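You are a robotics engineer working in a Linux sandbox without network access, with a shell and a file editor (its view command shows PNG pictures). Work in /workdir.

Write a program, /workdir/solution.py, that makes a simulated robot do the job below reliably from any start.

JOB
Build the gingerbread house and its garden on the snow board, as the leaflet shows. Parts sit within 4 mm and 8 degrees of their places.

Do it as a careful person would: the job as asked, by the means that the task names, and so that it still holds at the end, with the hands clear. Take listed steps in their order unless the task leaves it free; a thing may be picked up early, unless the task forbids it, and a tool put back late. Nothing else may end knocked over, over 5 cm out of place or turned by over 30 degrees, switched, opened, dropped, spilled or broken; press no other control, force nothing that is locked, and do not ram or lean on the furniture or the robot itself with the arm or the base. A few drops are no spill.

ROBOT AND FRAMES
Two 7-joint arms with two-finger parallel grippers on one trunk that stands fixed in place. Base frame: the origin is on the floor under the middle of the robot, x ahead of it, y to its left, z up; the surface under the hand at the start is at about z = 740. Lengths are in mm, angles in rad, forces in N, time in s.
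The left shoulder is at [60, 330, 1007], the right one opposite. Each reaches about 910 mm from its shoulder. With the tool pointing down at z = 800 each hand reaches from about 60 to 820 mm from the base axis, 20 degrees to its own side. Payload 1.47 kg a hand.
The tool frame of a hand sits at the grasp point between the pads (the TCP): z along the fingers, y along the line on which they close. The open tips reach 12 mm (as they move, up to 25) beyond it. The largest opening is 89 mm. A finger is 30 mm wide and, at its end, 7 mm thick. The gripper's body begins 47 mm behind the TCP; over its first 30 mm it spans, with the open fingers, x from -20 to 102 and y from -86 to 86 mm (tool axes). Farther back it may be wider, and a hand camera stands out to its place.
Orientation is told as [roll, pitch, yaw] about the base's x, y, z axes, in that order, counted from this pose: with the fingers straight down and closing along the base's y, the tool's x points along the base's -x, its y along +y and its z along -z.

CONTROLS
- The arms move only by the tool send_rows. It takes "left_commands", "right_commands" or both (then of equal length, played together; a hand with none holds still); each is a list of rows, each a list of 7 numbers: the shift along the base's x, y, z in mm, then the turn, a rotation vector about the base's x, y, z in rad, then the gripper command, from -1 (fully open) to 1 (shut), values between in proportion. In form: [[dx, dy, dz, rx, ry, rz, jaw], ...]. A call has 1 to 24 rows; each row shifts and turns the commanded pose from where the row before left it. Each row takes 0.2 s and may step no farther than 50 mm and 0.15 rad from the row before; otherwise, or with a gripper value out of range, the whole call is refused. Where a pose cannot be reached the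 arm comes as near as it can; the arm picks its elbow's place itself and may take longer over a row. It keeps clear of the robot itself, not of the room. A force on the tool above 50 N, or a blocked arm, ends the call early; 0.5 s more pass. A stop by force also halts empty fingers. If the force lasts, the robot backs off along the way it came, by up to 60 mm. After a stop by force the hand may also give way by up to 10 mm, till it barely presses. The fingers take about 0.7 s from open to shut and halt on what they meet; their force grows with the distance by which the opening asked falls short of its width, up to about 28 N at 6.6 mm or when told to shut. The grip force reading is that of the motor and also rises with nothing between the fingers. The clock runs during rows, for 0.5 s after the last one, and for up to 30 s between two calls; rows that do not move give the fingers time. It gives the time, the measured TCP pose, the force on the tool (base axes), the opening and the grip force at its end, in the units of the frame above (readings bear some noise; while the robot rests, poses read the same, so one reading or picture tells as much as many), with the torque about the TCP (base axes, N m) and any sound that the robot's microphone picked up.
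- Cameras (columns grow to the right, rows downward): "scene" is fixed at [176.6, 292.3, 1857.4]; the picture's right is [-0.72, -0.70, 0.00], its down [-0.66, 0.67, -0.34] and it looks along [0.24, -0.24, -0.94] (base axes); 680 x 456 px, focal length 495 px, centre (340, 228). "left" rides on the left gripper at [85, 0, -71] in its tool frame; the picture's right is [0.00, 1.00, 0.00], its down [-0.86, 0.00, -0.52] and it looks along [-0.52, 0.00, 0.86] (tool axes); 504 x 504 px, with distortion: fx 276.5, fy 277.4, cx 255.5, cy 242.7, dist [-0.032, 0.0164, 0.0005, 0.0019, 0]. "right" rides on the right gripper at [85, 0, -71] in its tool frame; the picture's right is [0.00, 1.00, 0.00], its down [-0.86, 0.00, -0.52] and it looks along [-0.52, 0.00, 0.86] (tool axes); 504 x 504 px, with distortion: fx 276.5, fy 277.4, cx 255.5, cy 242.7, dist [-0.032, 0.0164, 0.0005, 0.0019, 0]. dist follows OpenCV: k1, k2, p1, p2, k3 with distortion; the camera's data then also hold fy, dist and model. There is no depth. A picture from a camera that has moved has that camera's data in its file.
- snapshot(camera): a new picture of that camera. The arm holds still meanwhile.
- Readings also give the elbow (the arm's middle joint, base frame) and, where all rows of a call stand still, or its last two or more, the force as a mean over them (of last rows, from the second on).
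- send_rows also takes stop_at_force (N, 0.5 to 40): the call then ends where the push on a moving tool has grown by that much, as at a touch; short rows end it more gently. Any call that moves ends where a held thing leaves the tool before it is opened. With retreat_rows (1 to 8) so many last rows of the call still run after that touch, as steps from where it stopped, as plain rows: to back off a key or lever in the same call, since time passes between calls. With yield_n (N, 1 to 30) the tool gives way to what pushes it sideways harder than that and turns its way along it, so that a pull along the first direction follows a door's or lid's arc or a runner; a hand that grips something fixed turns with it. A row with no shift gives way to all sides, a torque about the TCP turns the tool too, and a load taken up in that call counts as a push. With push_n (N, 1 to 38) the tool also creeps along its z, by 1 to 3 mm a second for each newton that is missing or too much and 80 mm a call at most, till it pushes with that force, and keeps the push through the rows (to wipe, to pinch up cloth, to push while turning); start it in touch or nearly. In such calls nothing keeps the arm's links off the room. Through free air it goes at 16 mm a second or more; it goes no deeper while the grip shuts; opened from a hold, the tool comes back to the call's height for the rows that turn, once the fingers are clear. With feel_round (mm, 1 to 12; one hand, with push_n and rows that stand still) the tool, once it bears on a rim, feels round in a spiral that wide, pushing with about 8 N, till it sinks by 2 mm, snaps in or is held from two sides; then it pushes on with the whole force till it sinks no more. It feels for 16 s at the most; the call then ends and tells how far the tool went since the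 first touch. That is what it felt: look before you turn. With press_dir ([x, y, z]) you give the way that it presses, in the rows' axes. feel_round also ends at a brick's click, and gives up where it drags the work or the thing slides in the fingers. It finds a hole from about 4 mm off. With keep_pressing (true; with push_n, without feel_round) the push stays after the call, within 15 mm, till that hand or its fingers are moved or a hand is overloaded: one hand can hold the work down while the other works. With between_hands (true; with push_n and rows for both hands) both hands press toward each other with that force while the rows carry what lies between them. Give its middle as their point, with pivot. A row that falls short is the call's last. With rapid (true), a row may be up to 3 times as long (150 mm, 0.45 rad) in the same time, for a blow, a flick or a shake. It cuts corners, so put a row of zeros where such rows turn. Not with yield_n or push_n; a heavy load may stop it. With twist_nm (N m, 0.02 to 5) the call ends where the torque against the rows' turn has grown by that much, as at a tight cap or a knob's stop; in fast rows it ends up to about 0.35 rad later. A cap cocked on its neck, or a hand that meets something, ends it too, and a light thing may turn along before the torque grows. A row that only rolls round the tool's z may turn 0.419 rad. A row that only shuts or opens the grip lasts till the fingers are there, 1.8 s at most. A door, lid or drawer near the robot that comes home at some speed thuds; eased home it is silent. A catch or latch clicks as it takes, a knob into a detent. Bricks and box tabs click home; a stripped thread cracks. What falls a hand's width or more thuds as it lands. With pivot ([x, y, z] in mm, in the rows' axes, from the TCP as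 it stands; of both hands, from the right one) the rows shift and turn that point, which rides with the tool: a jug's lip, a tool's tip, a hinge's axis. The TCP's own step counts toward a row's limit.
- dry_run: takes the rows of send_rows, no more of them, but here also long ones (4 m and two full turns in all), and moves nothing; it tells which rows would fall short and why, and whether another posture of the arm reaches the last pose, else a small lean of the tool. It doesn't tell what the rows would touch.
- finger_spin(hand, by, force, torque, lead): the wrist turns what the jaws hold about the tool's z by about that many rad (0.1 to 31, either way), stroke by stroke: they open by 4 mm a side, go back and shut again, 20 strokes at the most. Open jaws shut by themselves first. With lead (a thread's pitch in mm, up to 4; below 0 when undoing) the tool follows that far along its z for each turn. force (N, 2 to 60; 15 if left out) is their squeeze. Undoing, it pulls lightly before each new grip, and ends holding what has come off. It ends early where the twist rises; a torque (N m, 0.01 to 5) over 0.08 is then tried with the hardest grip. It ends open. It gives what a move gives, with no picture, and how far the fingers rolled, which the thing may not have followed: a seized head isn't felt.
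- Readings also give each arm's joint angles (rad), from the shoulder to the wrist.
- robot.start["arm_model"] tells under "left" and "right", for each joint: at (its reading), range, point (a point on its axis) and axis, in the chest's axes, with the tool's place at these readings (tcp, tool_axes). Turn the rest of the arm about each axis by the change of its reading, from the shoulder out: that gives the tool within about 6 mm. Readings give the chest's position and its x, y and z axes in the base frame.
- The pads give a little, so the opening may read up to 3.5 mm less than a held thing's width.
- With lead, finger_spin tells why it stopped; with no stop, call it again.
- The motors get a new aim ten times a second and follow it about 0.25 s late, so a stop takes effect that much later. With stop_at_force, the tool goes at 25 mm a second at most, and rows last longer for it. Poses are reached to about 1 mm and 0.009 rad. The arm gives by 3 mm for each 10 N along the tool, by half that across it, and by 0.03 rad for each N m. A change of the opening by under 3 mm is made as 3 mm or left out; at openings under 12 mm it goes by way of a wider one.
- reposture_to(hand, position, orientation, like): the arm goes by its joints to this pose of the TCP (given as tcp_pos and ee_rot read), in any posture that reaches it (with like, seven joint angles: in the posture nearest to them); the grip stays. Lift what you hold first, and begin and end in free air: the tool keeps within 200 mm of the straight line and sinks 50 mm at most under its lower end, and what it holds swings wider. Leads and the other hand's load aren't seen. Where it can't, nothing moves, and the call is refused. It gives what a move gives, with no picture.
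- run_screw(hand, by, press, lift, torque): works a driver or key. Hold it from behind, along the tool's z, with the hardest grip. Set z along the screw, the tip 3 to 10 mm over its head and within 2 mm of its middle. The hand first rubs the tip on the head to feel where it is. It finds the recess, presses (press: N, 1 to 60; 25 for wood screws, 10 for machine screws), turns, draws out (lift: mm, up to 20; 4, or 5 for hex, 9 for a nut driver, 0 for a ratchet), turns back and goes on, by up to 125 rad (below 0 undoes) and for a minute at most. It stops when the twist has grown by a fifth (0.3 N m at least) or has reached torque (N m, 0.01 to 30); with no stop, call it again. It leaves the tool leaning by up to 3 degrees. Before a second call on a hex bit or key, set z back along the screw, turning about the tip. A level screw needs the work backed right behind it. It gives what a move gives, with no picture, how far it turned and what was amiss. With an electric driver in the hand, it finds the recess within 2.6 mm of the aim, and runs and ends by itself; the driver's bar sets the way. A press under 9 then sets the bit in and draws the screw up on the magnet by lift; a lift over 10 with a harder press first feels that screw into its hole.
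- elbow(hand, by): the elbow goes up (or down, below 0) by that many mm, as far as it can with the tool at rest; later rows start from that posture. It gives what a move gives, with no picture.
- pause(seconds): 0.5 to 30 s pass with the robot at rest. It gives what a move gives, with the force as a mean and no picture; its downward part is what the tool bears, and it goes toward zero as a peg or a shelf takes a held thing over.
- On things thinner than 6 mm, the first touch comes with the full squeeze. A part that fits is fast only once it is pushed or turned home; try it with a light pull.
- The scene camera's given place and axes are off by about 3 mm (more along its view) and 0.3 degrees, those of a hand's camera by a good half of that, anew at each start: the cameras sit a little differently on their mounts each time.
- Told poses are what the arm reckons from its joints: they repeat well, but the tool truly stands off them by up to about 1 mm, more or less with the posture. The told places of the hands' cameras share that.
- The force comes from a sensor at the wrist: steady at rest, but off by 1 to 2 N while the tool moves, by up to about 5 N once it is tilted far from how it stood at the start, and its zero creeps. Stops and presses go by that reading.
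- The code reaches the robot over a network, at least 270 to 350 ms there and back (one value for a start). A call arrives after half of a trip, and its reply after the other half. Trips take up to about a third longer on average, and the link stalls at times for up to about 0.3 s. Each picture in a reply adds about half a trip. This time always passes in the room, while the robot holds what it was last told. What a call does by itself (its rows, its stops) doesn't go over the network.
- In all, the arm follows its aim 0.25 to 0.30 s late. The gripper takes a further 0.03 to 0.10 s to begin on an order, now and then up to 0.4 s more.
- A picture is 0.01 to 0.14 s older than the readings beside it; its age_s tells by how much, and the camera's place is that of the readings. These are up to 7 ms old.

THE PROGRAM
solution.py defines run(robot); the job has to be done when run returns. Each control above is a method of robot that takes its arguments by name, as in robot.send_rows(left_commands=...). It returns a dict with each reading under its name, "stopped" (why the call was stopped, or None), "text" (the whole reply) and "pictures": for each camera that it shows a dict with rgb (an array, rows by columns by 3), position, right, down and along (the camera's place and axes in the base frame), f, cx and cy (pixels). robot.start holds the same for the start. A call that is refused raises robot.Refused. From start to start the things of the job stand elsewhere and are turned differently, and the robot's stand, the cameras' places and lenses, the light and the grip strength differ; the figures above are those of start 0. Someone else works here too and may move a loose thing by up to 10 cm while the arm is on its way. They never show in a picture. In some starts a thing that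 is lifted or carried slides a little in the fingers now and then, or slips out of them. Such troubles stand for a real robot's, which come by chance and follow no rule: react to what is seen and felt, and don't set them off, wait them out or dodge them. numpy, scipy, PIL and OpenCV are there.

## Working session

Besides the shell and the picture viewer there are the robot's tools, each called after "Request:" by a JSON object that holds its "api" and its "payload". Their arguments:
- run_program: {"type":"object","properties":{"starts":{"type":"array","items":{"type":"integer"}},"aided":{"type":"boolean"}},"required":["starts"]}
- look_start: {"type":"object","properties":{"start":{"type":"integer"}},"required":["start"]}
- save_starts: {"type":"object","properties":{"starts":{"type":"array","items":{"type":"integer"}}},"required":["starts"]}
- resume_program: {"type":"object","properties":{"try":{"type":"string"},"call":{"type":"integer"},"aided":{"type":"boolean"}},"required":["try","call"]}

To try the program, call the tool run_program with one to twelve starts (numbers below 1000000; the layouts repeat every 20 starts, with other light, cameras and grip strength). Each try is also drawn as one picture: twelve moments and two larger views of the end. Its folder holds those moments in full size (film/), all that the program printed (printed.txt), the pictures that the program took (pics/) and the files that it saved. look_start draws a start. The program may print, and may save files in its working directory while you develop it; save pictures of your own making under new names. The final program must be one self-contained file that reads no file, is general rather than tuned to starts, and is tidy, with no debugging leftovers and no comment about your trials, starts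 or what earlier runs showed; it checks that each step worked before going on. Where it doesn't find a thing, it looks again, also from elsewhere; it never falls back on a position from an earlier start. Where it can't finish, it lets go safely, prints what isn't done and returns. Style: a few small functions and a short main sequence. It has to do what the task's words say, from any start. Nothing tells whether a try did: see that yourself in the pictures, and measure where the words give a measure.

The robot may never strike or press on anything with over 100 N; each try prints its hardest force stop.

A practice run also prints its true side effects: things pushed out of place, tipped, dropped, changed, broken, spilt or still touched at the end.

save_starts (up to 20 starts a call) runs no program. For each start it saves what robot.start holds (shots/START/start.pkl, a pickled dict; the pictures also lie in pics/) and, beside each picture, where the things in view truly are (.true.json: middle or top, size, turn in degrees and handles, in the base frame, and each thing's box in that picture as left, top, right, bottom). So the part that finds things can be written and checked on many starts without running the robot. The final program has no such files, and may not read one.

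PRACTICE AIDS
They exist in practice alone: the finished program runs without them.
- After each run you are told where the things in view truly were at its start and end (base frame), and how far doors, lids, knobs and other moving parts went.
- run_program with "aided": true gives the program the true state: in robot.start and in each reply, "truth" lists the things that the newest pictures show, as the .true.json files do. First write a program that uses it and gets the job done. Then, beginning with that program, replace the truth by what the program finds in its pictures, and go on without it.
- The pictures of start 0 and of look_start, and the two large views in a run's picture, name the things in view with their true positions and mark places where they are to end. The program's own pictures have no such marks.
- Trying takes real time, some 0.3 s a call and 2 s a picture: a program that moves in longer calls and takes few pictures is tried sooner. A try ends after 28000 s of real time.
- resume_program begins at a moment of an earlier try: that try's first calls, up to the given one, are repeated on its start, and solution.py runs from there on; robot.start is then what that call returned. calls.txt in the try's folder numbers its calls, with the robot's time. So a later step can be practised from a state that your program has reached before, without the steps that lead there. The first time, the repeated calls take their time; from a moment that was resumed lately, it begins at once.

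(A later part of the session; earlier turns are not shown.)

```bash
cd /workdir && ls && wc -l src/*.py && cat make.py
```

```text
base.py
dev.py
geo.py
kin.py
lg.sh
m1.py
m2.py
m3.py
make.py
pics
runs
rv.py
sheet.py
shots
solution.py
src
start0
survey.py
t1.py
t2.py
t3.py
t4.py
t5.py
t6.py
t7.py
t8.py
t9.py
tmp
  164 src/a_geometry.py
  191 src/b_vision.py
  153 src/c_arm.py
   99 src/d_things.py
  312 src/e_job.py
   53 src/f_dev.py
  972 total
import glob,re,sys
s=''.join(open(f).read() for f in sorted(glob.glob('/workdir/src/*.py')))
if 'final' in sys.argv:
    s=re.sub(r'\n*# DEV-BEGIN.*?# DEV-END\n','\n',s,flags=re.S)
    s=''.join(l for l in s.splitlines(True) if '# DEV' not in l)
open('/workdir/solution.py','w').write(s); compile(s,'solution.py','exec'); print(s.count('\n'),'lines')
```

```bash
cd /workdir && cat src/a_geometry.py src/b_vision.py
```

```text
"""Builds the gingerbread house and its garden on the snow board, in the leaflet's order.

Poses are 4x4 matrices in the base frame (mm).  Every thing has a small solid model.  It is
first found by its colours and then measured by fitting its outline to a hand camera's picture.
"""
import cv2
import numpy as np
from scipy.spatial.transform import Rotation

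# ---------------------------------------------------------------- poses

inv = np.linalg.inv
DOWN = np.diag([-1.0, 1.0, -1.0, 1.0])


def at(x=0.0, y=0.0, z=0.0, roll=0.0, pitch=0.0, yaw=0.0):
    """A pose from a place and three angles in degrees."""
    pose = np.eye(4)
    pose[:3, :3] = Rotation.from_euler("xyz", [roll, pitch, yaw], degrees=True).as_matrix()
    pose[:3, 3] = x, y, z
    return pose


def from_vector(v):
    """A pose from a shift and a rotation vector."""
    pose = np.eye(4)
    pose[:3, :3], pose[:3, 3] = cv2.Rodrigues(np.array(v[3:], float))[0], v[:3]
    return pose


def between(a, b):
    """The shift and the rotation vector, in base axes, that lead from pose a to pose b."""
    turn = Rotation.from_matrix(b[:3, :3] @ a[:3, :3].T).as_rotvec()
    return np.r_[b[:3, 3] - a[:3, 3], turn]


def apart(a, b):
    """How far two poses differ, in mm and in degrees."""
    v = between(a, b)
    return np.linalg.norm(v[:3]), np.degrees(np.linalg.norm(v[3:]))


def carry(pose, points):
    return np.asarray(points, float) @ pose[:3, :3].T + pose[:3, 3]


def lifted(pose, height):
    return at(z=height) @ pose


def heading(pose):
    return np.degrees(np.arctan2(pose[1, 0], pose[0, 0]))


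def level(pose, z):
    """The same place and heading, standing upright at height z."""
    return at(*pose[:2, 3], z, yaw=heading(pose))


# ---------------------------------------------------------------- solid models

class Solid:
    """A union of prisms of one colour: its faces, points along its edges and points all over it."""

    def __init__(self, colour, *prisms, spacing=2.0):
        self.colour, self.faces, edges = colour, [], []
        for rings, low, high, frame in prisms:
            caps = [[carry(frame, np.c_[r, np.full(len(r), h)]) for r in rings] for h in (low, high)]
            self.faces += caps if high > low else caps[:1]
            for a, b in zip(*caps):
                a2, b2 = np.roll(a, -1, 0), np.roll(b, -1, 0)
                edges += zip(a, a2)
                if high > low:
                    edges += [*zip(b, b2), *zip(a, b)]
                    self.faces += [[np.array(quad)] for quad in zip(a, a2, b2, b)]
        points, tangents = [], []
        for a, b in edges:
            length = np.linalg.norm(b - a)
            count = max(1, int(length / spacing))
            points += [a + (b - a) * (i + 0.5) / count for i in range(count)]
            tangents += [(b - a) / length] * count
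        self.points, self.tangents = np.array(points), np.array(tangents)
        self.middle = (self.points.min(0) + self.points.max(0)) / 2
        shrink = np.random.default_rng(0).uniform(0, 0.9, (len(points), 1)) ** 0.3
        self.inside = self.middle + (self.points - self.middle) * shrink


def rectangle(width, depth, x=0.0, y=0.0):
    return np.array([[-1, -1], [1, -1], [1, 1], [-1, 1]]) * [width / 2, depth / 2] + [x, y]


def circle(radius, x=0.0, y=0.0, sides=16):
    angles = np.arange(sides) * 2 * np.pi / sides
    return np.c_[np.cos(angles), np.sin(angles)] * radius + [x, y]


def slab(rings, low, high, frame=at()):
    return rings, low, high, frame


def box(x0, y0, z0, x1, y1, z1):
    return slab([rectangle(x1 - x0, y1 - y0, (x0 + x1) / 2, (y0 + y1) / 2)], z0, z1)


def plate(colour, half):
    """A standing biscuit from the right half of its outline: x along it, y through it, z up."""
    half = np.array(half, float)
    other = half[::-1][half[::-1, 0] > 0] * [-1, 1]
    return Solid(colour, slab([np.r_[half, other]], -3, 3, at(roll=90)))


def ball(colour, radius=11.0):
    heights = np.sin(np.radians(np.arange(7.5, 90, 15))) * radius
    return Solid(colour, *(slab([circle(np.sqrt(radius ** 2 - h ** 2))], -h, h) for h in heights), spacing=4)


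TABLE_Z, BOARD_Z, RACK_Z = 740.0, 760.0, 758.0

GABLE = plate("ginger", [(58, 0), (60, 2), (60, 74.5), (49.3, 85), (47, 82), (47, 41), (39, 41), (39, 82),
                         (36.5, 85), (36.5, 98), (31, 103.5), (35, 109), (35.5, 115), (30, 120.5),
                         (25, 120), (19.5, 115), (0, 134.5)])
WALL = plate("ginger", [(38.7, 0), (41.2, 2.5), (41.2, 30), (48.8, 30), (48.8, 2.5), (51.3, 0), (62, 0), (62, 60)])
DOOR = plate("chocolate", [(14, 0), (16, 2), (16, 44), (14.8, 50.1), (11.3, 55.3), (6.1, 58.8), (0, 60)])
LOWER_TREE = plate("green", [(21.8, 0), (21.8, 13), (28.8, 13), (18, 32), (22.5, 32), (12, 55), (6.3, 55),
                             (3.8, 52.5), (3.8, 33.5)])
UPPER_TREE = plate("green", [(3.8, 21), (3.8, 3), (6.3, 0), (28.8, 0), (18.5, 19), (22.5, 19), (12.5, 39.5),
                             (15.5, 39.5), (0, 68)])
FENCE = plate("wood", [(30, 0), (32, 2), (32, 36), (24, 44), (16, 36), (8, 44), (0, 36)])
ROOF = Solid("ginger", slab([rectangle(140, 100), *(rectangle(11, 17.5, x, 13.5) for x in (-45, 45))], 0, 6))
KNOB = Solid("pink", slab([circle(9, 0, 4.5)], 6, 22))
CANE = Solid("striped", slab([circle(6)], -65, 65, at(pitch=90)))
STICK = Solid("white", slab([circle(2.2, sides=8)], -44, -12))
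SLOTS = [(121.2, 0, -22), (121.2, 0, 68), (33.2, 0, -35), (45.2, -113, -22), (45.2, 113, -22),
         (65.2, -85, -82), (65.2, 85, -82)]
BOARD = Solid("snow", slab([rectangle(296, 200, 0, -2), *(rectangle(w, 7.6, x, y) for w, x, y in SLOTS),
                            circle(2.8, -27, -80, 8), circle(2.8, 27, -80, 8)], 0, 0))
GARDEN_RACK = Solid("wood", box(-100, -80, -18, 100, 80, 0), spacing=4)
WALL_RACK = Solid("baked", box(-75, -76, -18, 75, 76, 0), spacing=4)
LEAFLET = Solid("white", slab([rectangle(420, 297, 0, 148.5)], 0, 0, at(roll=62)), spacing=4)
DRAWINGS = carry(at(roll=62), [(x + dx, y + dy, 0) for x, y in [(-145, 45), (-20, 55), (126, 55), (-145, 135), (-45, 135),
                                                                (55, 135), (155, 135), (53, 228), (160, 228)]
                               for dx, dy in circle(12, sides=6)])
PAD = np.array([(15.7, -22), (15.7, 11), (14.4, 12.3), (-14.4, 12.3), (-15.7, 11), (-15.7, -22)])
OPEN_PADS = Solid("black", *(slab([PAD], y, y + 6.8, at(roll=90)) for y in (-52, 45.2)), spacing=1)


def fingertip(width):
    """How far the fingers reach beyond the tool point at this opening."""
    return np.sqrt(55 ** 2 - (width / 2 - 8.9) ** 2) - 29.7


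def hand_boxes(width):
    """The hand in tool axes as boxes (low corner, high corner): pads, links, body, camera and wrist."""
    y, z = width / 2, fingertip(width)
    finger = np.array([(-15.7, y, z - 35, 15.7, y + 7, z), (-9, y, z - 45, 9, y + 12.5, z - 7),
                       (-15, y, -50, 15, y + 22, z - 40), (-13, y, -75, 13, y + 49, z - 60)])
    mirrored = finger[:, [0, 4, 2, 3, 1, 5]] * [1, -1, 1, 1, -1, 1]
    body = [(-24, -50, -60, 24, 50, -46), (-37, -50, -150, 37, 50, -58), (-60, -20, -115, -37, 20, -80),
            (72, -24, -97, 110, 24, -62), (-55, -55, -300, 55, 55, -150)]
    return np.array([row for pair in zip(finger, mirrored) for row in pair] + body)


def hand_solid(width, first=0):
    return Solid("black", *(box(*corners) for corners in hand_boxes(width)[first:-2]), spacing=500)

# ---------------------------------------------------------------- pictures

HUES = {"blue": (-0.14, 0.09), "neutral": (0.02, -0.01), "ginger": (0.44, -0.42), "wood": (0.19, -0.44),
        "green": (-0.45, -0.65), "red": (0.87, -0.09), "yellow": (0.07, -0.88), "pink": (0.28, 0.07)}


def ramp(value, low, high):
    return np.clip((value - low) / (high - low), 0, 1)


def colour_maps(rgb):
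    """For each material, how much each pixel looks like it (0 to 1)."""
    smooth = cv2.GaussianBlur(rgb, (0, 0), 0.7) + 6
    red, blue = (np.log(smooth[..., i] / smooth[..., 1]) for i in (0, 2))
    gaps = np.array([np.hypot(red - r, blue - b) for r, b in HUES.values()])
    odds = np.exp((gaps.min(0) - gaps) / 0.035)
    value, pale = smooth.max(2), smooth.min(2)
    maps = dict(zip(HUES, odds / odds.sum(0) * ramp(value, 25, 45)))
    maps["white"] = maps["neutral"] * ramp(value, 85, 125)
    maps["black"] = ramp(value, 85, 50) * ramp(np.abs(red - blue), 0.35, 0.2)
    maps["snow"] = maps["white"] * ramp(pale / cv2.dilate(pale, np.ones((11, 11))), 0.65, 0.87)
    maps["striped"] = maps["white"] + maps["red"] + maps["pink"]
    maps["chocolate"] = ramp(red, 0.12, 0.22) * ramp(value, 135, 105) * ramp(red + blue, -0.2, -0.08)
    maps["baked"] = maps["ginger"] + maps["wood"]
    maps["rosy"] = maps["red"] + maps["pink"]
    maps["printed"] = maps["baked"] + maps["rosy"]
    return {name: m.astype(np.float32) for name, m in maps.items()}


def sample(image, uv):
    """The image's values at pixel places; 0 outside of it."""
    flat = np.asarray(uv, np.float32).reshape(len(uv), -1, 2)
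    values = cv2.remap(image, flat[..., 0], flat[..., 1], cv2.INTER_LINEAR)
    return values.reshape(np.shape(uv)[:-1] + image.shape[2:])


class View:
    """A picture without distortion, with its camera's pose and its colour maps."""

    def __init__(self, picture, gains=1.0, mount=at()):
        f = picture["f"]
        self.lens = np.array([[f, 0, picture["cx"]], [0, picture.get("fy", f), picture["cy"]], [0, 0, 1]])
        rgb = (picture["rgb"] * gains).astype(np.float32)
        grid = cv2.initUndistortRectifyMap(self.lens, np.array(picture.get("dist", [0.0] * 5), float), None,
                                           self.lens, rgb.shape[1::-1], cv2.CV_32FC1)
        self.rgb = cv2.remap(rgb, *grid, cv2.INTER_CUBIC, borderMode=cv2.BORDER_REPLICATE).clip(0, 255)
        self.maps = colour_maps(self.rgb)
        axes = np.array([picture["right"], picture["down"], picture["along"]]).T
        self.pose = from_vector(np.r_[picture["position"], Rotation.from_matrix(axes).as_rotvec()]) @ mount

    def project(self, points):
        seen = carry(inv(self.pose), points) @ self.lens.T
        return seen[..., :2] / np.maximum(seen[..., 2:], 1.0)

    def cover(self, bodies, scale=1):
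        """A mask of the pixels that the (solid, pose) pairs fill."""
        mask = np.zeros(np.array(self.rgb.shape[:2]) * scale, np.uint8)
        for solid, pose in bodies:
            to_camera = inv(self.pose) @ pose
            for face in solid.faces:
                rings = [carry(to_camera, ring) @ self.lens.T for ring in face]
                if rings[0][:, 2].min() > 5:
                    corners = [((r[:, :2] / r[:, 2:] + 0.5) * scale - 0.5) * 16 for r in rings]
                    cv2.fillPoly(mask, [c.round().astype(np.int32) for c in corners], 1, shift=4)
        return mask.astype(np.float32)

    def hidden_by(self, bodies):
        return cv2.dilate(self.cover(bodies), np.ones((7, 7)))


def outline(view, solid, pose, hidden, floor=0.0):
    """A solid's colour, its edge points on the visible outline, and their outward normals in the picture."""
    points = carry(pose, solid.points)
    uv = view.project(points)
    along = view.project(points + 0.5 * solid.tangents @ pose[:3, :3].T) - uv
    length = np.linalg.norm(along, axis=1, keepdims=True) + 1e-9
    normals = along[:, ::-1] * [1, -1] / length
    filled = view.cover([(solid, pose)], 3)
    inward = np.subtract(*(sample(filled, (uv + s * normals) * 3 + 1) for s in (-0.9, 0.9)))
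    keep = (uv > 8).all(1) & (uv < np.array(view.rgb.shape[1::-1]) - 9).all(1) & (points[:, 2] > floor)
    keep &= (np.abs(inward) > 0.8) & (length[:, 0] > 0.05) & (sample(hidden, uv) == 0)
    return solid.colour, points[keep], (normals * np.sign(inward)[:, None])[keep]


def edge_offsets(view, colour, uv, normals, reach):
    """How far along each normal the colour ends, and whether it clearly does.  Close by, any edge will do."""
    steps = np.arange(-reach - 3, reach + 3.1, 0.5)
    line = uv[:, None] + normals[:, None] * steps[:, None]
    kernel = np.array([[1, 1, 1, 1, 1, 0, 0, 0, -1, -1, -1, -1, -1]], np.float32) / 5
    drop = cv2.filter2D(sample(view.maps[colour], line), -1, kernel)[:, 6:-6]
    if reach <= 3:
        change = cv2.filter2D(np.log(sample(view.rgb, line) + 8), -1, kernel)[:, 6:-6]
        drop = np.maximum(drop, 0.8 * np.tanh(2.5 * np.linalg.norm(change, axis=2)))
    best = np.argmax(drop - 0.25 * np.abs(steps[6:-6]) / max(reach, 6), axis=1)
    offsets, span = steps[6:-6][best], np.arange(-2.5, 2.6, 0.5)
    clear = drop[np.arange(len(uv)), best] > 0.4
    for _ in range(2):
        rgb = sample(view.rgb, uv[:, None] + normals[:, None] * (offsets[:, None] + span)[..., None])
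        contrast = rgb[:, 0] - rgb[:, -1]
        share = ((rgb - rgb[:, -1:]) * contrast[:, None]).sum(2) / ((contrast ** 2).sum(1)[:, None] + 1)
        offsets = offsets + np.clip((share[:, 1:-1].sum(1) + 0.5) * 0.5 - 2.5, -1, 1)
    return offsets, clear & (np.linalg.norm(contrast, axis=1) > 10)


def fit(view, outlines, frame, slack, reach=10, squash=0.0):
    """The rigid motion that brings outlines onto a picture's edges, and the share of them that it confirms.

    slack holds how far they may be off along (mm) and about (degrees) the axes of frame,
    and squash by what part they may have given along its y.
    """
    outlines = [o for o in outlines if len(o[1])]
    slack = np.r_[slack[:3], np.radians(slack[3:]), squash, 0.3] + 1e-9
    state = np.zeros(8)  # the shift, the turn, the squash, and how much blur widens the outline

    def pixels(points, state):
        return view.project(carry(frame @ from_vector(state[:6]) @ np.diag([1, 1 + state[6], 1, 1]) @ inv(frame), points))

    for span in (reach, reach, max(3, reach // 2), 3, 2):
        rows, offsets = [np.zeros((0, 8))], [[]]
        for colour, points, normals in outlines:
            uv = pixels(points, state)
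            found, clear = edge_offsets(view, colour, uv, normals, span)
            slopes = [((pixels(points, state + d) - uv) * normals).sum(1) / 1e-4 for d in np.eye(7, 8) * 1e-4]
            rows.append(np.c_[np.transpose(slopes), np.ones(len(uv))][clear])
            offsets.append(found[clear] - state[7])
        rows, offsets, step = np.vstack(rows) * slack, np.concatenate(offsets), np.zeros(8)
        for width in np.geomspace(span, max(0.35, span / 8), 8):
            weights = 0.15 / width ** 2 / (1 + ((offsets - rows @ step) / width) ** 2) ** 2
            step = np.linalg.solve(rows.T * weights @ rows + np.eye(8), rows.T * weights @ offsets - state / slack)
        state += step * slack
    fit.state, fit.total, fit.outlines = state, sum(len(o[1]) for o in outlines), [(c, pixels(p, state), n) for c, p, n in outlines]  # DEV
    confirmed = (np.abs(offsets - rows @ step) < 1).sum()
    return frame @ from_vector(state[:6]) @ inv(frame), confirmed / max(sum(len(o[1]) for o in outlines), 30)


def white_balance(rgb):
    """The gains that make the palest pixels grey."""
    pale = rgb.min(2)
    white = rgb[pale >= np.percentile(pale, 92)].mean(0)
    return white.mean() / white


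def camera_offset(view, tool):
    """The camera's offset from its told place, from where its picture shows the open pads."""
    hidden = view.hidden_by([(hand_solid(89, first=2), tool)])
    motion, share = fit(view, [outline(view, OPEN_PADS, tool, hidden)], view.pose, [2, 2, 3, 0, 0, 0.2], reach=14)
    return inv(motion @ view.pose) @ view.pose, share


def turned(points, yaw):
    cos, sin = np.cos(yaw), np.sin(yaw)
    return cos * points[..., 0] - sin * points[..., 1], sin * points[..., 0] + cos * points[..., 1]


def likeness(view, maps, marks, places):
    """How well the picture shows the marks, for each place (x, y, yaw) of a thing."""
    scores = []
    for colour, points in marks.items():
        x, y = turned(points, places[:, 2:])
        world = np.stack(np.broadcast_arrays(places[:, :1] + x, places[:, 1:2] + y, points[:, 2]), -1)
        scores.append(sample(maps[colour], view.project(world)).mean(1))
    return np.prod(np.add(scores, 0.02), 0) ** (1 / len(marks))


def guesses(view, chance, points, random, count=6000):
    """Places (x, y, yaw) that put one of the points on a pixel of its colour."""
    rows, columns = np.nonzero(chance >= min(0.5, chance.max()))
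    pixels, points = random.choice(np.c_[columns, rows, np.ones(len(rows))], count), random.choice(points, count)
    rays, yaw = pixels @ inv(view.lens).T @ view.pose[:3, :3].T, random.uniform(-np.pi, np.pi, count)
    spots = view.pose[:3, 3] + rays * ((points[:, 2] - view.pose[2, 3]) / np.minimum(rays[:, 2], -0.01))[:, None]
    return np.c_[spots[:, :2] - np.transpose(turned(points, yaw)), yaw]


def search(view, hidden, marks, near, radius):
    """The likeliest place of a thing on the floor plan, within a radius, and its score.

    marks holds, by colour, points in the thing's own plan with their heights over the floor.
    """
    random = np.random.default_rng(0)
    maps = {colour: np.where(hidden > 0, np.float32(0.1), view.maps[colour]) for colour in marks}
    size = np.ptp(marks["blue"][:, :2], axis=0).max() / 2
    places = [guesses(view, maps[colour], marks[colour], random) for colour in marks if colour != "blue"]
    places = np.vstack([[[*near, 0]] * 80, *(p[np.hypot(*(p[:, :2] - near).T) < radius][:2000] for p in places)])
    places = places[np.argsort(-likeness(view, maps, marks, places))[:80]]
    for spread in np.geomspace(0.3, 0.01, 12):
        trials = places[:, None] + random.normal(0, spread, (80, 9, 3)) * [size, size, 1] * (np.arange(9) > 0)[:, None]
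        scores = likeness(view, maps, marks, trials.reshape(-1, 3)).reshape(80, 9)
        places = trials[np.arange(80), scores.argmax(1)]
    x, y, yaw = places[scores.max(1).argmax()]
    return at(x, y, yaw=np.degrees(yaw)), scores.max()
```

```bash
cd /workdir && cat src/c_arm.py src/d_things.py
```

```text
# ---------------------------------------------------------------- the arms

TRAVEL_Z = 1040.0
JAW_WIDTHS, JAW_COMMANDS = [0, 7.9, 22, 44.8, 66.8, 88.7], [0.975, 0.8, 0.5, 0, -0.5, -1]


class Failure(Exception):
    """A step did not work."""


class Arm:
    """One arm with its hand and camera: what it reads, where it can reach, and its moves."""

    def __init__(self, robot, side):
        self.robot, self.side, self.sign = robot, side, 1 if side == "left" else -1
        start, model = robot.start, robot.start["arm_model"][side]
        chest, self.tool = at(*start["chest position"]), at(*model["tcp"])
        chest[:3, :3], self.tool[:3, :3] = np.transpose(start["chest axes"]), np.transpose(model["tool_axes"])
        self.tool = chest @ self.tool
        self.points, self.axes = carry(chest, model["point"]), model["axis"] @ chest[:3, :3].T
        self.zero, self.limits = np.array(model["at"]), np.transpose(model["range"])
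        self.jaw, self.gains, self.mount, self.trust = -1.0, 1.0, at(), 0.0
        self.read(start)

    def read(self, reply):
        self.pose = at(*reply[self.side + "_tcp_pos"], *np.degrees(reply[self.side + "_ee_rot"])) @ DOWN
        self.joints = np.array(reply[self.side + "_joint angles"])
        self.width, self.pinch = reply[self.side + "_gripper_width"], reply[self.side + "_gripper_force"]
        self.reply = reply  # DEV

    def calibrate(self, picture):
        self.gains = white_balance(picture["rgb"])
        mount, share = camera_offset(View(picture, self.gains), self.pose)
        if share > self.trust:
            self.mount, self.trust = mount, share

    def look(self):
        picture = self.robot.snapshot(camera=self.side)["pictures"][self.side]
        if self.width > 88:
            self.calibrate(picture)
        view = View(picture, self.gains, self.mount)
        view.hand = hand_solid(self.width), self.pose
        return view

    def forward(self, joints):
        """The tool's pose at these joint angles, and how it moves with each of them."""
        pose, points, axes = np.eye(4), [], []
        for point, axis, angle in zip(self.points, self.axes, joints - self.zero):
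            points.append(carry(pose, point))
            axes.append(pose[:3, :3] @ axis)
            turn = from_vector(np.r_[point, axis * angle])
            turn[:3, 3] -= turn[:3, :3] @ point
            pose = pose @ turn
        pose = pose @ self.tool
        return pose, np.c_[np.cross(axes, pose[:3, 3] - points), axes].T

    def posture(self, tool):
        """Joint angles that reach a pose with the elbow up, and their strain (infinite out of reach)."""
        x, y = (tool[:3, 3] - self.points[0])[:2]
        joints = np.array([np.arctan2(y, x) * self.axes[0, 2], 0.3, 0, 1.8, 0, 0.9, 0])
        scale, pull = np.array([0.005] * 3 + [1] * 3), np.array([0, 0, 2, 0, 1, 0, 0]) * 1e-3
        joints[6] = between(self.forward(joints)[0], tool)[5] * np.sign(self.forward(joints)[1][5, 6])
        for _ in range(30):
            pose, slopes = self.forward(joints)
            error, slopes = between(pose, tool) * scale, slopes * scale[:, None]
            step = np.linalg.solve(slopes.T @ slopes + np.diag(pull + 2e-3), slopes.T @ error - pull * joints)
            joints += step / max(1, np.abs(step).max() / 0.5)
            if np.abs(step).max() < 0.004:
                break
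        joints[6] = (joints[6] + np.pi) % (2 * np.pi) - np.pi
        margins = np.r_[joints - self.limits[0], self.limits[1] - joints, joints[3] - 0.3]
        if np.abs(error).max() > 0.012 or margins.min() < 0:
            return joints, np.inf
        awkward = joints[2] ** 2 + joints[4] ** 2 + joints[0] ** 2 + 5 * np.exp(-abs(joints[5]) / 0.2)
        return joints, np.exp(-margins / 0.15).sum() + 0.1 * awkward

    def ceiling(self, pose):
        """How high the tool can go over this place, turned as it is."""
        wrist = pose[:3, 3] - 247 * pose[:3, 2] - self.points[0]
        return pose[2, 3] - wrist[2] + np.sqrt(max(0.0, 625 ** 2 - (np.hypot(*wrist[:2]) - 76) ** 2))

    def rows(self, path, step):
        rows = []
        for a, b in zip([self.pose, *path], path):
            change = between(a, b)
            count = int(np.ceil(max(np.linalg.norm(change[:3]) / step, np.linalg.norm(change[3:]) / 0.14, 1)))
            rows += [[*map(float, change / count), self.jaw]] * count
        return rows

    def send(self, rows, **options):
        """Plays rows; tells why they were stopped, if they were."""
        for first in range(0, len(rows), 24):
            reply = self.robot.send_rows(**{self.side + "_commands": rows[first:first + 24]}, **options)
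            self.read(reply)
            if reply["stopped"]:
                return reply["stopped"]

    def move(self, *path, step=45):
        stopped = self.send(self.rows(path, step))
        gap, angle = apart(self.pose, path[-1])
        if stopped or gap > 5 or angle > 3:
            raise Failure(stopped or f"the {self.side} arm fell short by {gap:.0f} mm and {angle:.0f} degrees")

    def feel(self, goal, step=5, force=2, **options):
        """Moves till the hand touches something; tells whether it did."""
        stopped = self.send(self.rows([goal], step), stop_at_force=force, **options)
        if stopped and "force" not in stopped:
            raise Failure(stopped)
        return bool(stopped)

    def set_width(self, *widths):
        for width in widths:
            self.jaw = float(np.interp(width, JAW_WIDTHS, JAW_COMMANDS))
            self.send([[0, 0, 0, 0, 0, 0, self.jaw]])

    def grip(self, width, force):
        """Closes on a thing of this width, no further than that force needs; tells whether it holds it."""
        for more in (0.8, 1.5, 2.2):
            self.set_width(width + 4, width - more - force / 4.2)
            log(f"   grip {more} width {self.width} force {self.pinch}")  # DEV
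            if self.pinch > 0.7 * force:
                return abs(self.width - width) < 2.5
        return False

    def route(self, goal, joints):
        """A way up, across and down to a pose, along which the hand turns as the joints allow."""
        path, count = [], int(2 + min(16, np.abs(joints - self.joints).max() / 0.25))
        for s in np.linspace(0, 1, count):
            pose = self.forward(self.joints + s * (joints - self.joints))[0] if 0 < s < 1 else (goal if s else self.pose).copy()
            pose[:3, 3] = self.pose[:3, 3] + s * (goal - self.pose)[:3, 3]
            path.append(lifted(pose, max(0.0, min(TRAVEL_Z, self.ceiling(pose)) - pose[2, 3])))
        return [*path, goal]

    def travel(self, goal):
        joints, strain = self.posture(goal)
        path = self.route(goal, joints)
        legs = [[*map(float, between(a, b)), self.jaw] for a, b in zip([self.pose, *path], path)]
        verdict = self.robot.dry_run(**{self.side + "_commands": legs})["text"]
        if "fall short" not in verdict:
            return self.move(*path)
        log("   dry run:", verdict, self.joints, joints)  # DEV
        self.move(path[0])
        angles = Rotation.from_matrix((goal @ DOWN)[:3, :3]).as_euler("xyz")
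        self.read(self.robot.reposture_to(hand=self.side, position=path[-2][:3, 3].tolist(),
                                          orientation=angles.tolist(), like=joints.tolist()))
        self.move(goal)

    def park(self):
        homes = [at(300, 520 * self.sign, 1100, yaw=yaw * self.sign) @ DOWN for yaw in range(70, 370, 30)]
        if apart(self.pose, homes[0])[0] > 20:
            self.travel(min(homes, key=lambda home: abs(self.posture(home)[0][6] - self.joints[6])))


# ---------------------------------------------------------------- the things of the job

class Thing:
    """A thing with its pose relative to its base: the board, a rack, an arm, or None for the table.

    signs holds, by colour, further points of it that help to tell it from other things.
    """

    def __init__(self, name, solids, local, base=None, **signs):
        self.name, self.solids, self.local, self.base, self.signs = name, solids, local, base, signs
        self.found = base is not None

    @property
    def pose(self):
        return self.local if self.base is None else self.base.pose @ self.local

    @property
    def middle(self):
        return carry(self.pose, self.solids[0].middle)

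    def put(self, pose, base):
        self.base, self.local = base, pose if base is None else inv(base.pose) @ pose


class Part(Thing):
    """A thing to be built in.

    It may stand at any of goals on the board, and goes in against its own z, by depth.
    """

    def __init__(self, name, solids, local, base, grips, goals, depth, **signs):
        super().__init__(name, solids, local, base, **signs)
        self.grips, self.goals, self.depth = grips, goals, depth


class Grip:
    """A way to hold a part: the tool's pose in the part's frame, the opening and the force.

    The fingertips are at a spot on the part; drawback tells how much less the grip is liked.
    """

    def __init__(self, width, force, spot, yaw, lean=0, drawback=0.0, shift=at()):
        self.width, self.force, self.drawback = width, force, drawback
        self.tool = at(*spot, pitch=lean, yaw=yaw) @ DOWN @ at(z=-fingertip(width)) @ shift


def face_grips(height):
    return [Grip(6, 12, (0, 0, height), yaw, lean, abs(lean) / 100) for yaw in (0, 180) for lean in (0, -20, 20)]


def edge_grips(width, out, leans):
    return [Grip(width, 8, (0, side * out * np.sign(lean), 17.5 + 15.7 * np.sin(np.radians(abs(lean)))),
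                 90 * side, lean, 0.15 * rank) for side in (-1, 1) for rank, lean in enumerate(leans)]


def ball_grips(leans):
    """Grips on a lying lollipop's ball with the corner of the pads that is nearest to the table."""
    return [Grip(22, 5, (0, 0, 0), 0, -lean, abs(lean - 40) / 100, at(x=9.5 * (lean < 70), z=7)) for lean in leans]


def both_ways(pose):
    return [pose, pose @ at(yaw=180)]


LYING = at(z=TABLE_Z + 11, pitch=78)


def parts_in_order(wall_rack, garden_rack):
    """The parts as the leaflet lists them; the board's x points right and its y to the back."""
    def racked(name, solid, rack, x, y, grips, goal, depth=12):
        return Part(name, [solid], at(x, y, -11), rack, grips, both_ways(goal), depth)

    def roof(side):
        goal = at(0, 23, 122.5, yaw=90 * side) @ at(roll=45) @ at(y=-47.5)
        grips = [Grip(18, 4.5, (0, 4.5, 8.5), yaw, 0, yaw % 180 / 60) for yaw in (0, 90, 180, 270)]
        return Part("roof panel", [ROOF, KNOB], at(z=TABLE_Z), None, grips, [goal], 12)

    def lollipop(colour, x):
        return Part(colour + " lollipop", [ball(colour), STICK], LYING, None, ball_grips((30, 39, 50, 62)),
                    [at(x, -80, 32, yaw=yaw) for yaw in range(0, 360, 15)], 12)

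    return [
        racked("back gable", GABLE, wall_rack, 0, 19, face_grips(104), at(0, 68, -12)),
        racked("front gable", GABLE, wall_rack, 0, 57, face_grips(104), at(0, -22, -12)),
        racked("right wall", WALL, wall_rack, 0, -57, face_grips(38), at(43, 23, 0, yaw=90), 73),
        racked("left wall", WALL, wall_rack, 0, -19, face_grips(38), at(-43, 23, 0, yaw=90), 73),
        racked("door", DOOR, garden_rack, -55, -20, edge_grips(32, 7, (40, 28, -25)), at(0, -35, -12)),
        roof(-1), roof(1),
        Part("candy stick", [CANE], at(z=758), None, [Grip(12, 8, (0, 0, -3.5), yaw) for yaw in (0, 180)],
             both_ways(at(0, 23, 131, yaw=90)), 0, rosy=CANE.inside),
        *(racked("lower tree", LOWER_TREE, garden_rack, 50, y, face_grips(33), at(x, -22, -12))
          for x, y in ((-113, -60), (113, -20))),
        *(racked("upper tree", UPPER_TREE, garden_rack, 50, y, face_grips(46), at(x, -22, 1, yaw=90), 42)
          for x, y in ((-113, 20), (113, 60))),
        *(racked("fence", FENCE, garden_rack, -55, y, edge_grips(64, 0, (35, 0, -15)), at(x, -82, -12))
          for x, y in ((-85, 20), (85, 60))),
        lollipop("red", -27), lollipop("yellow", 27)]
```

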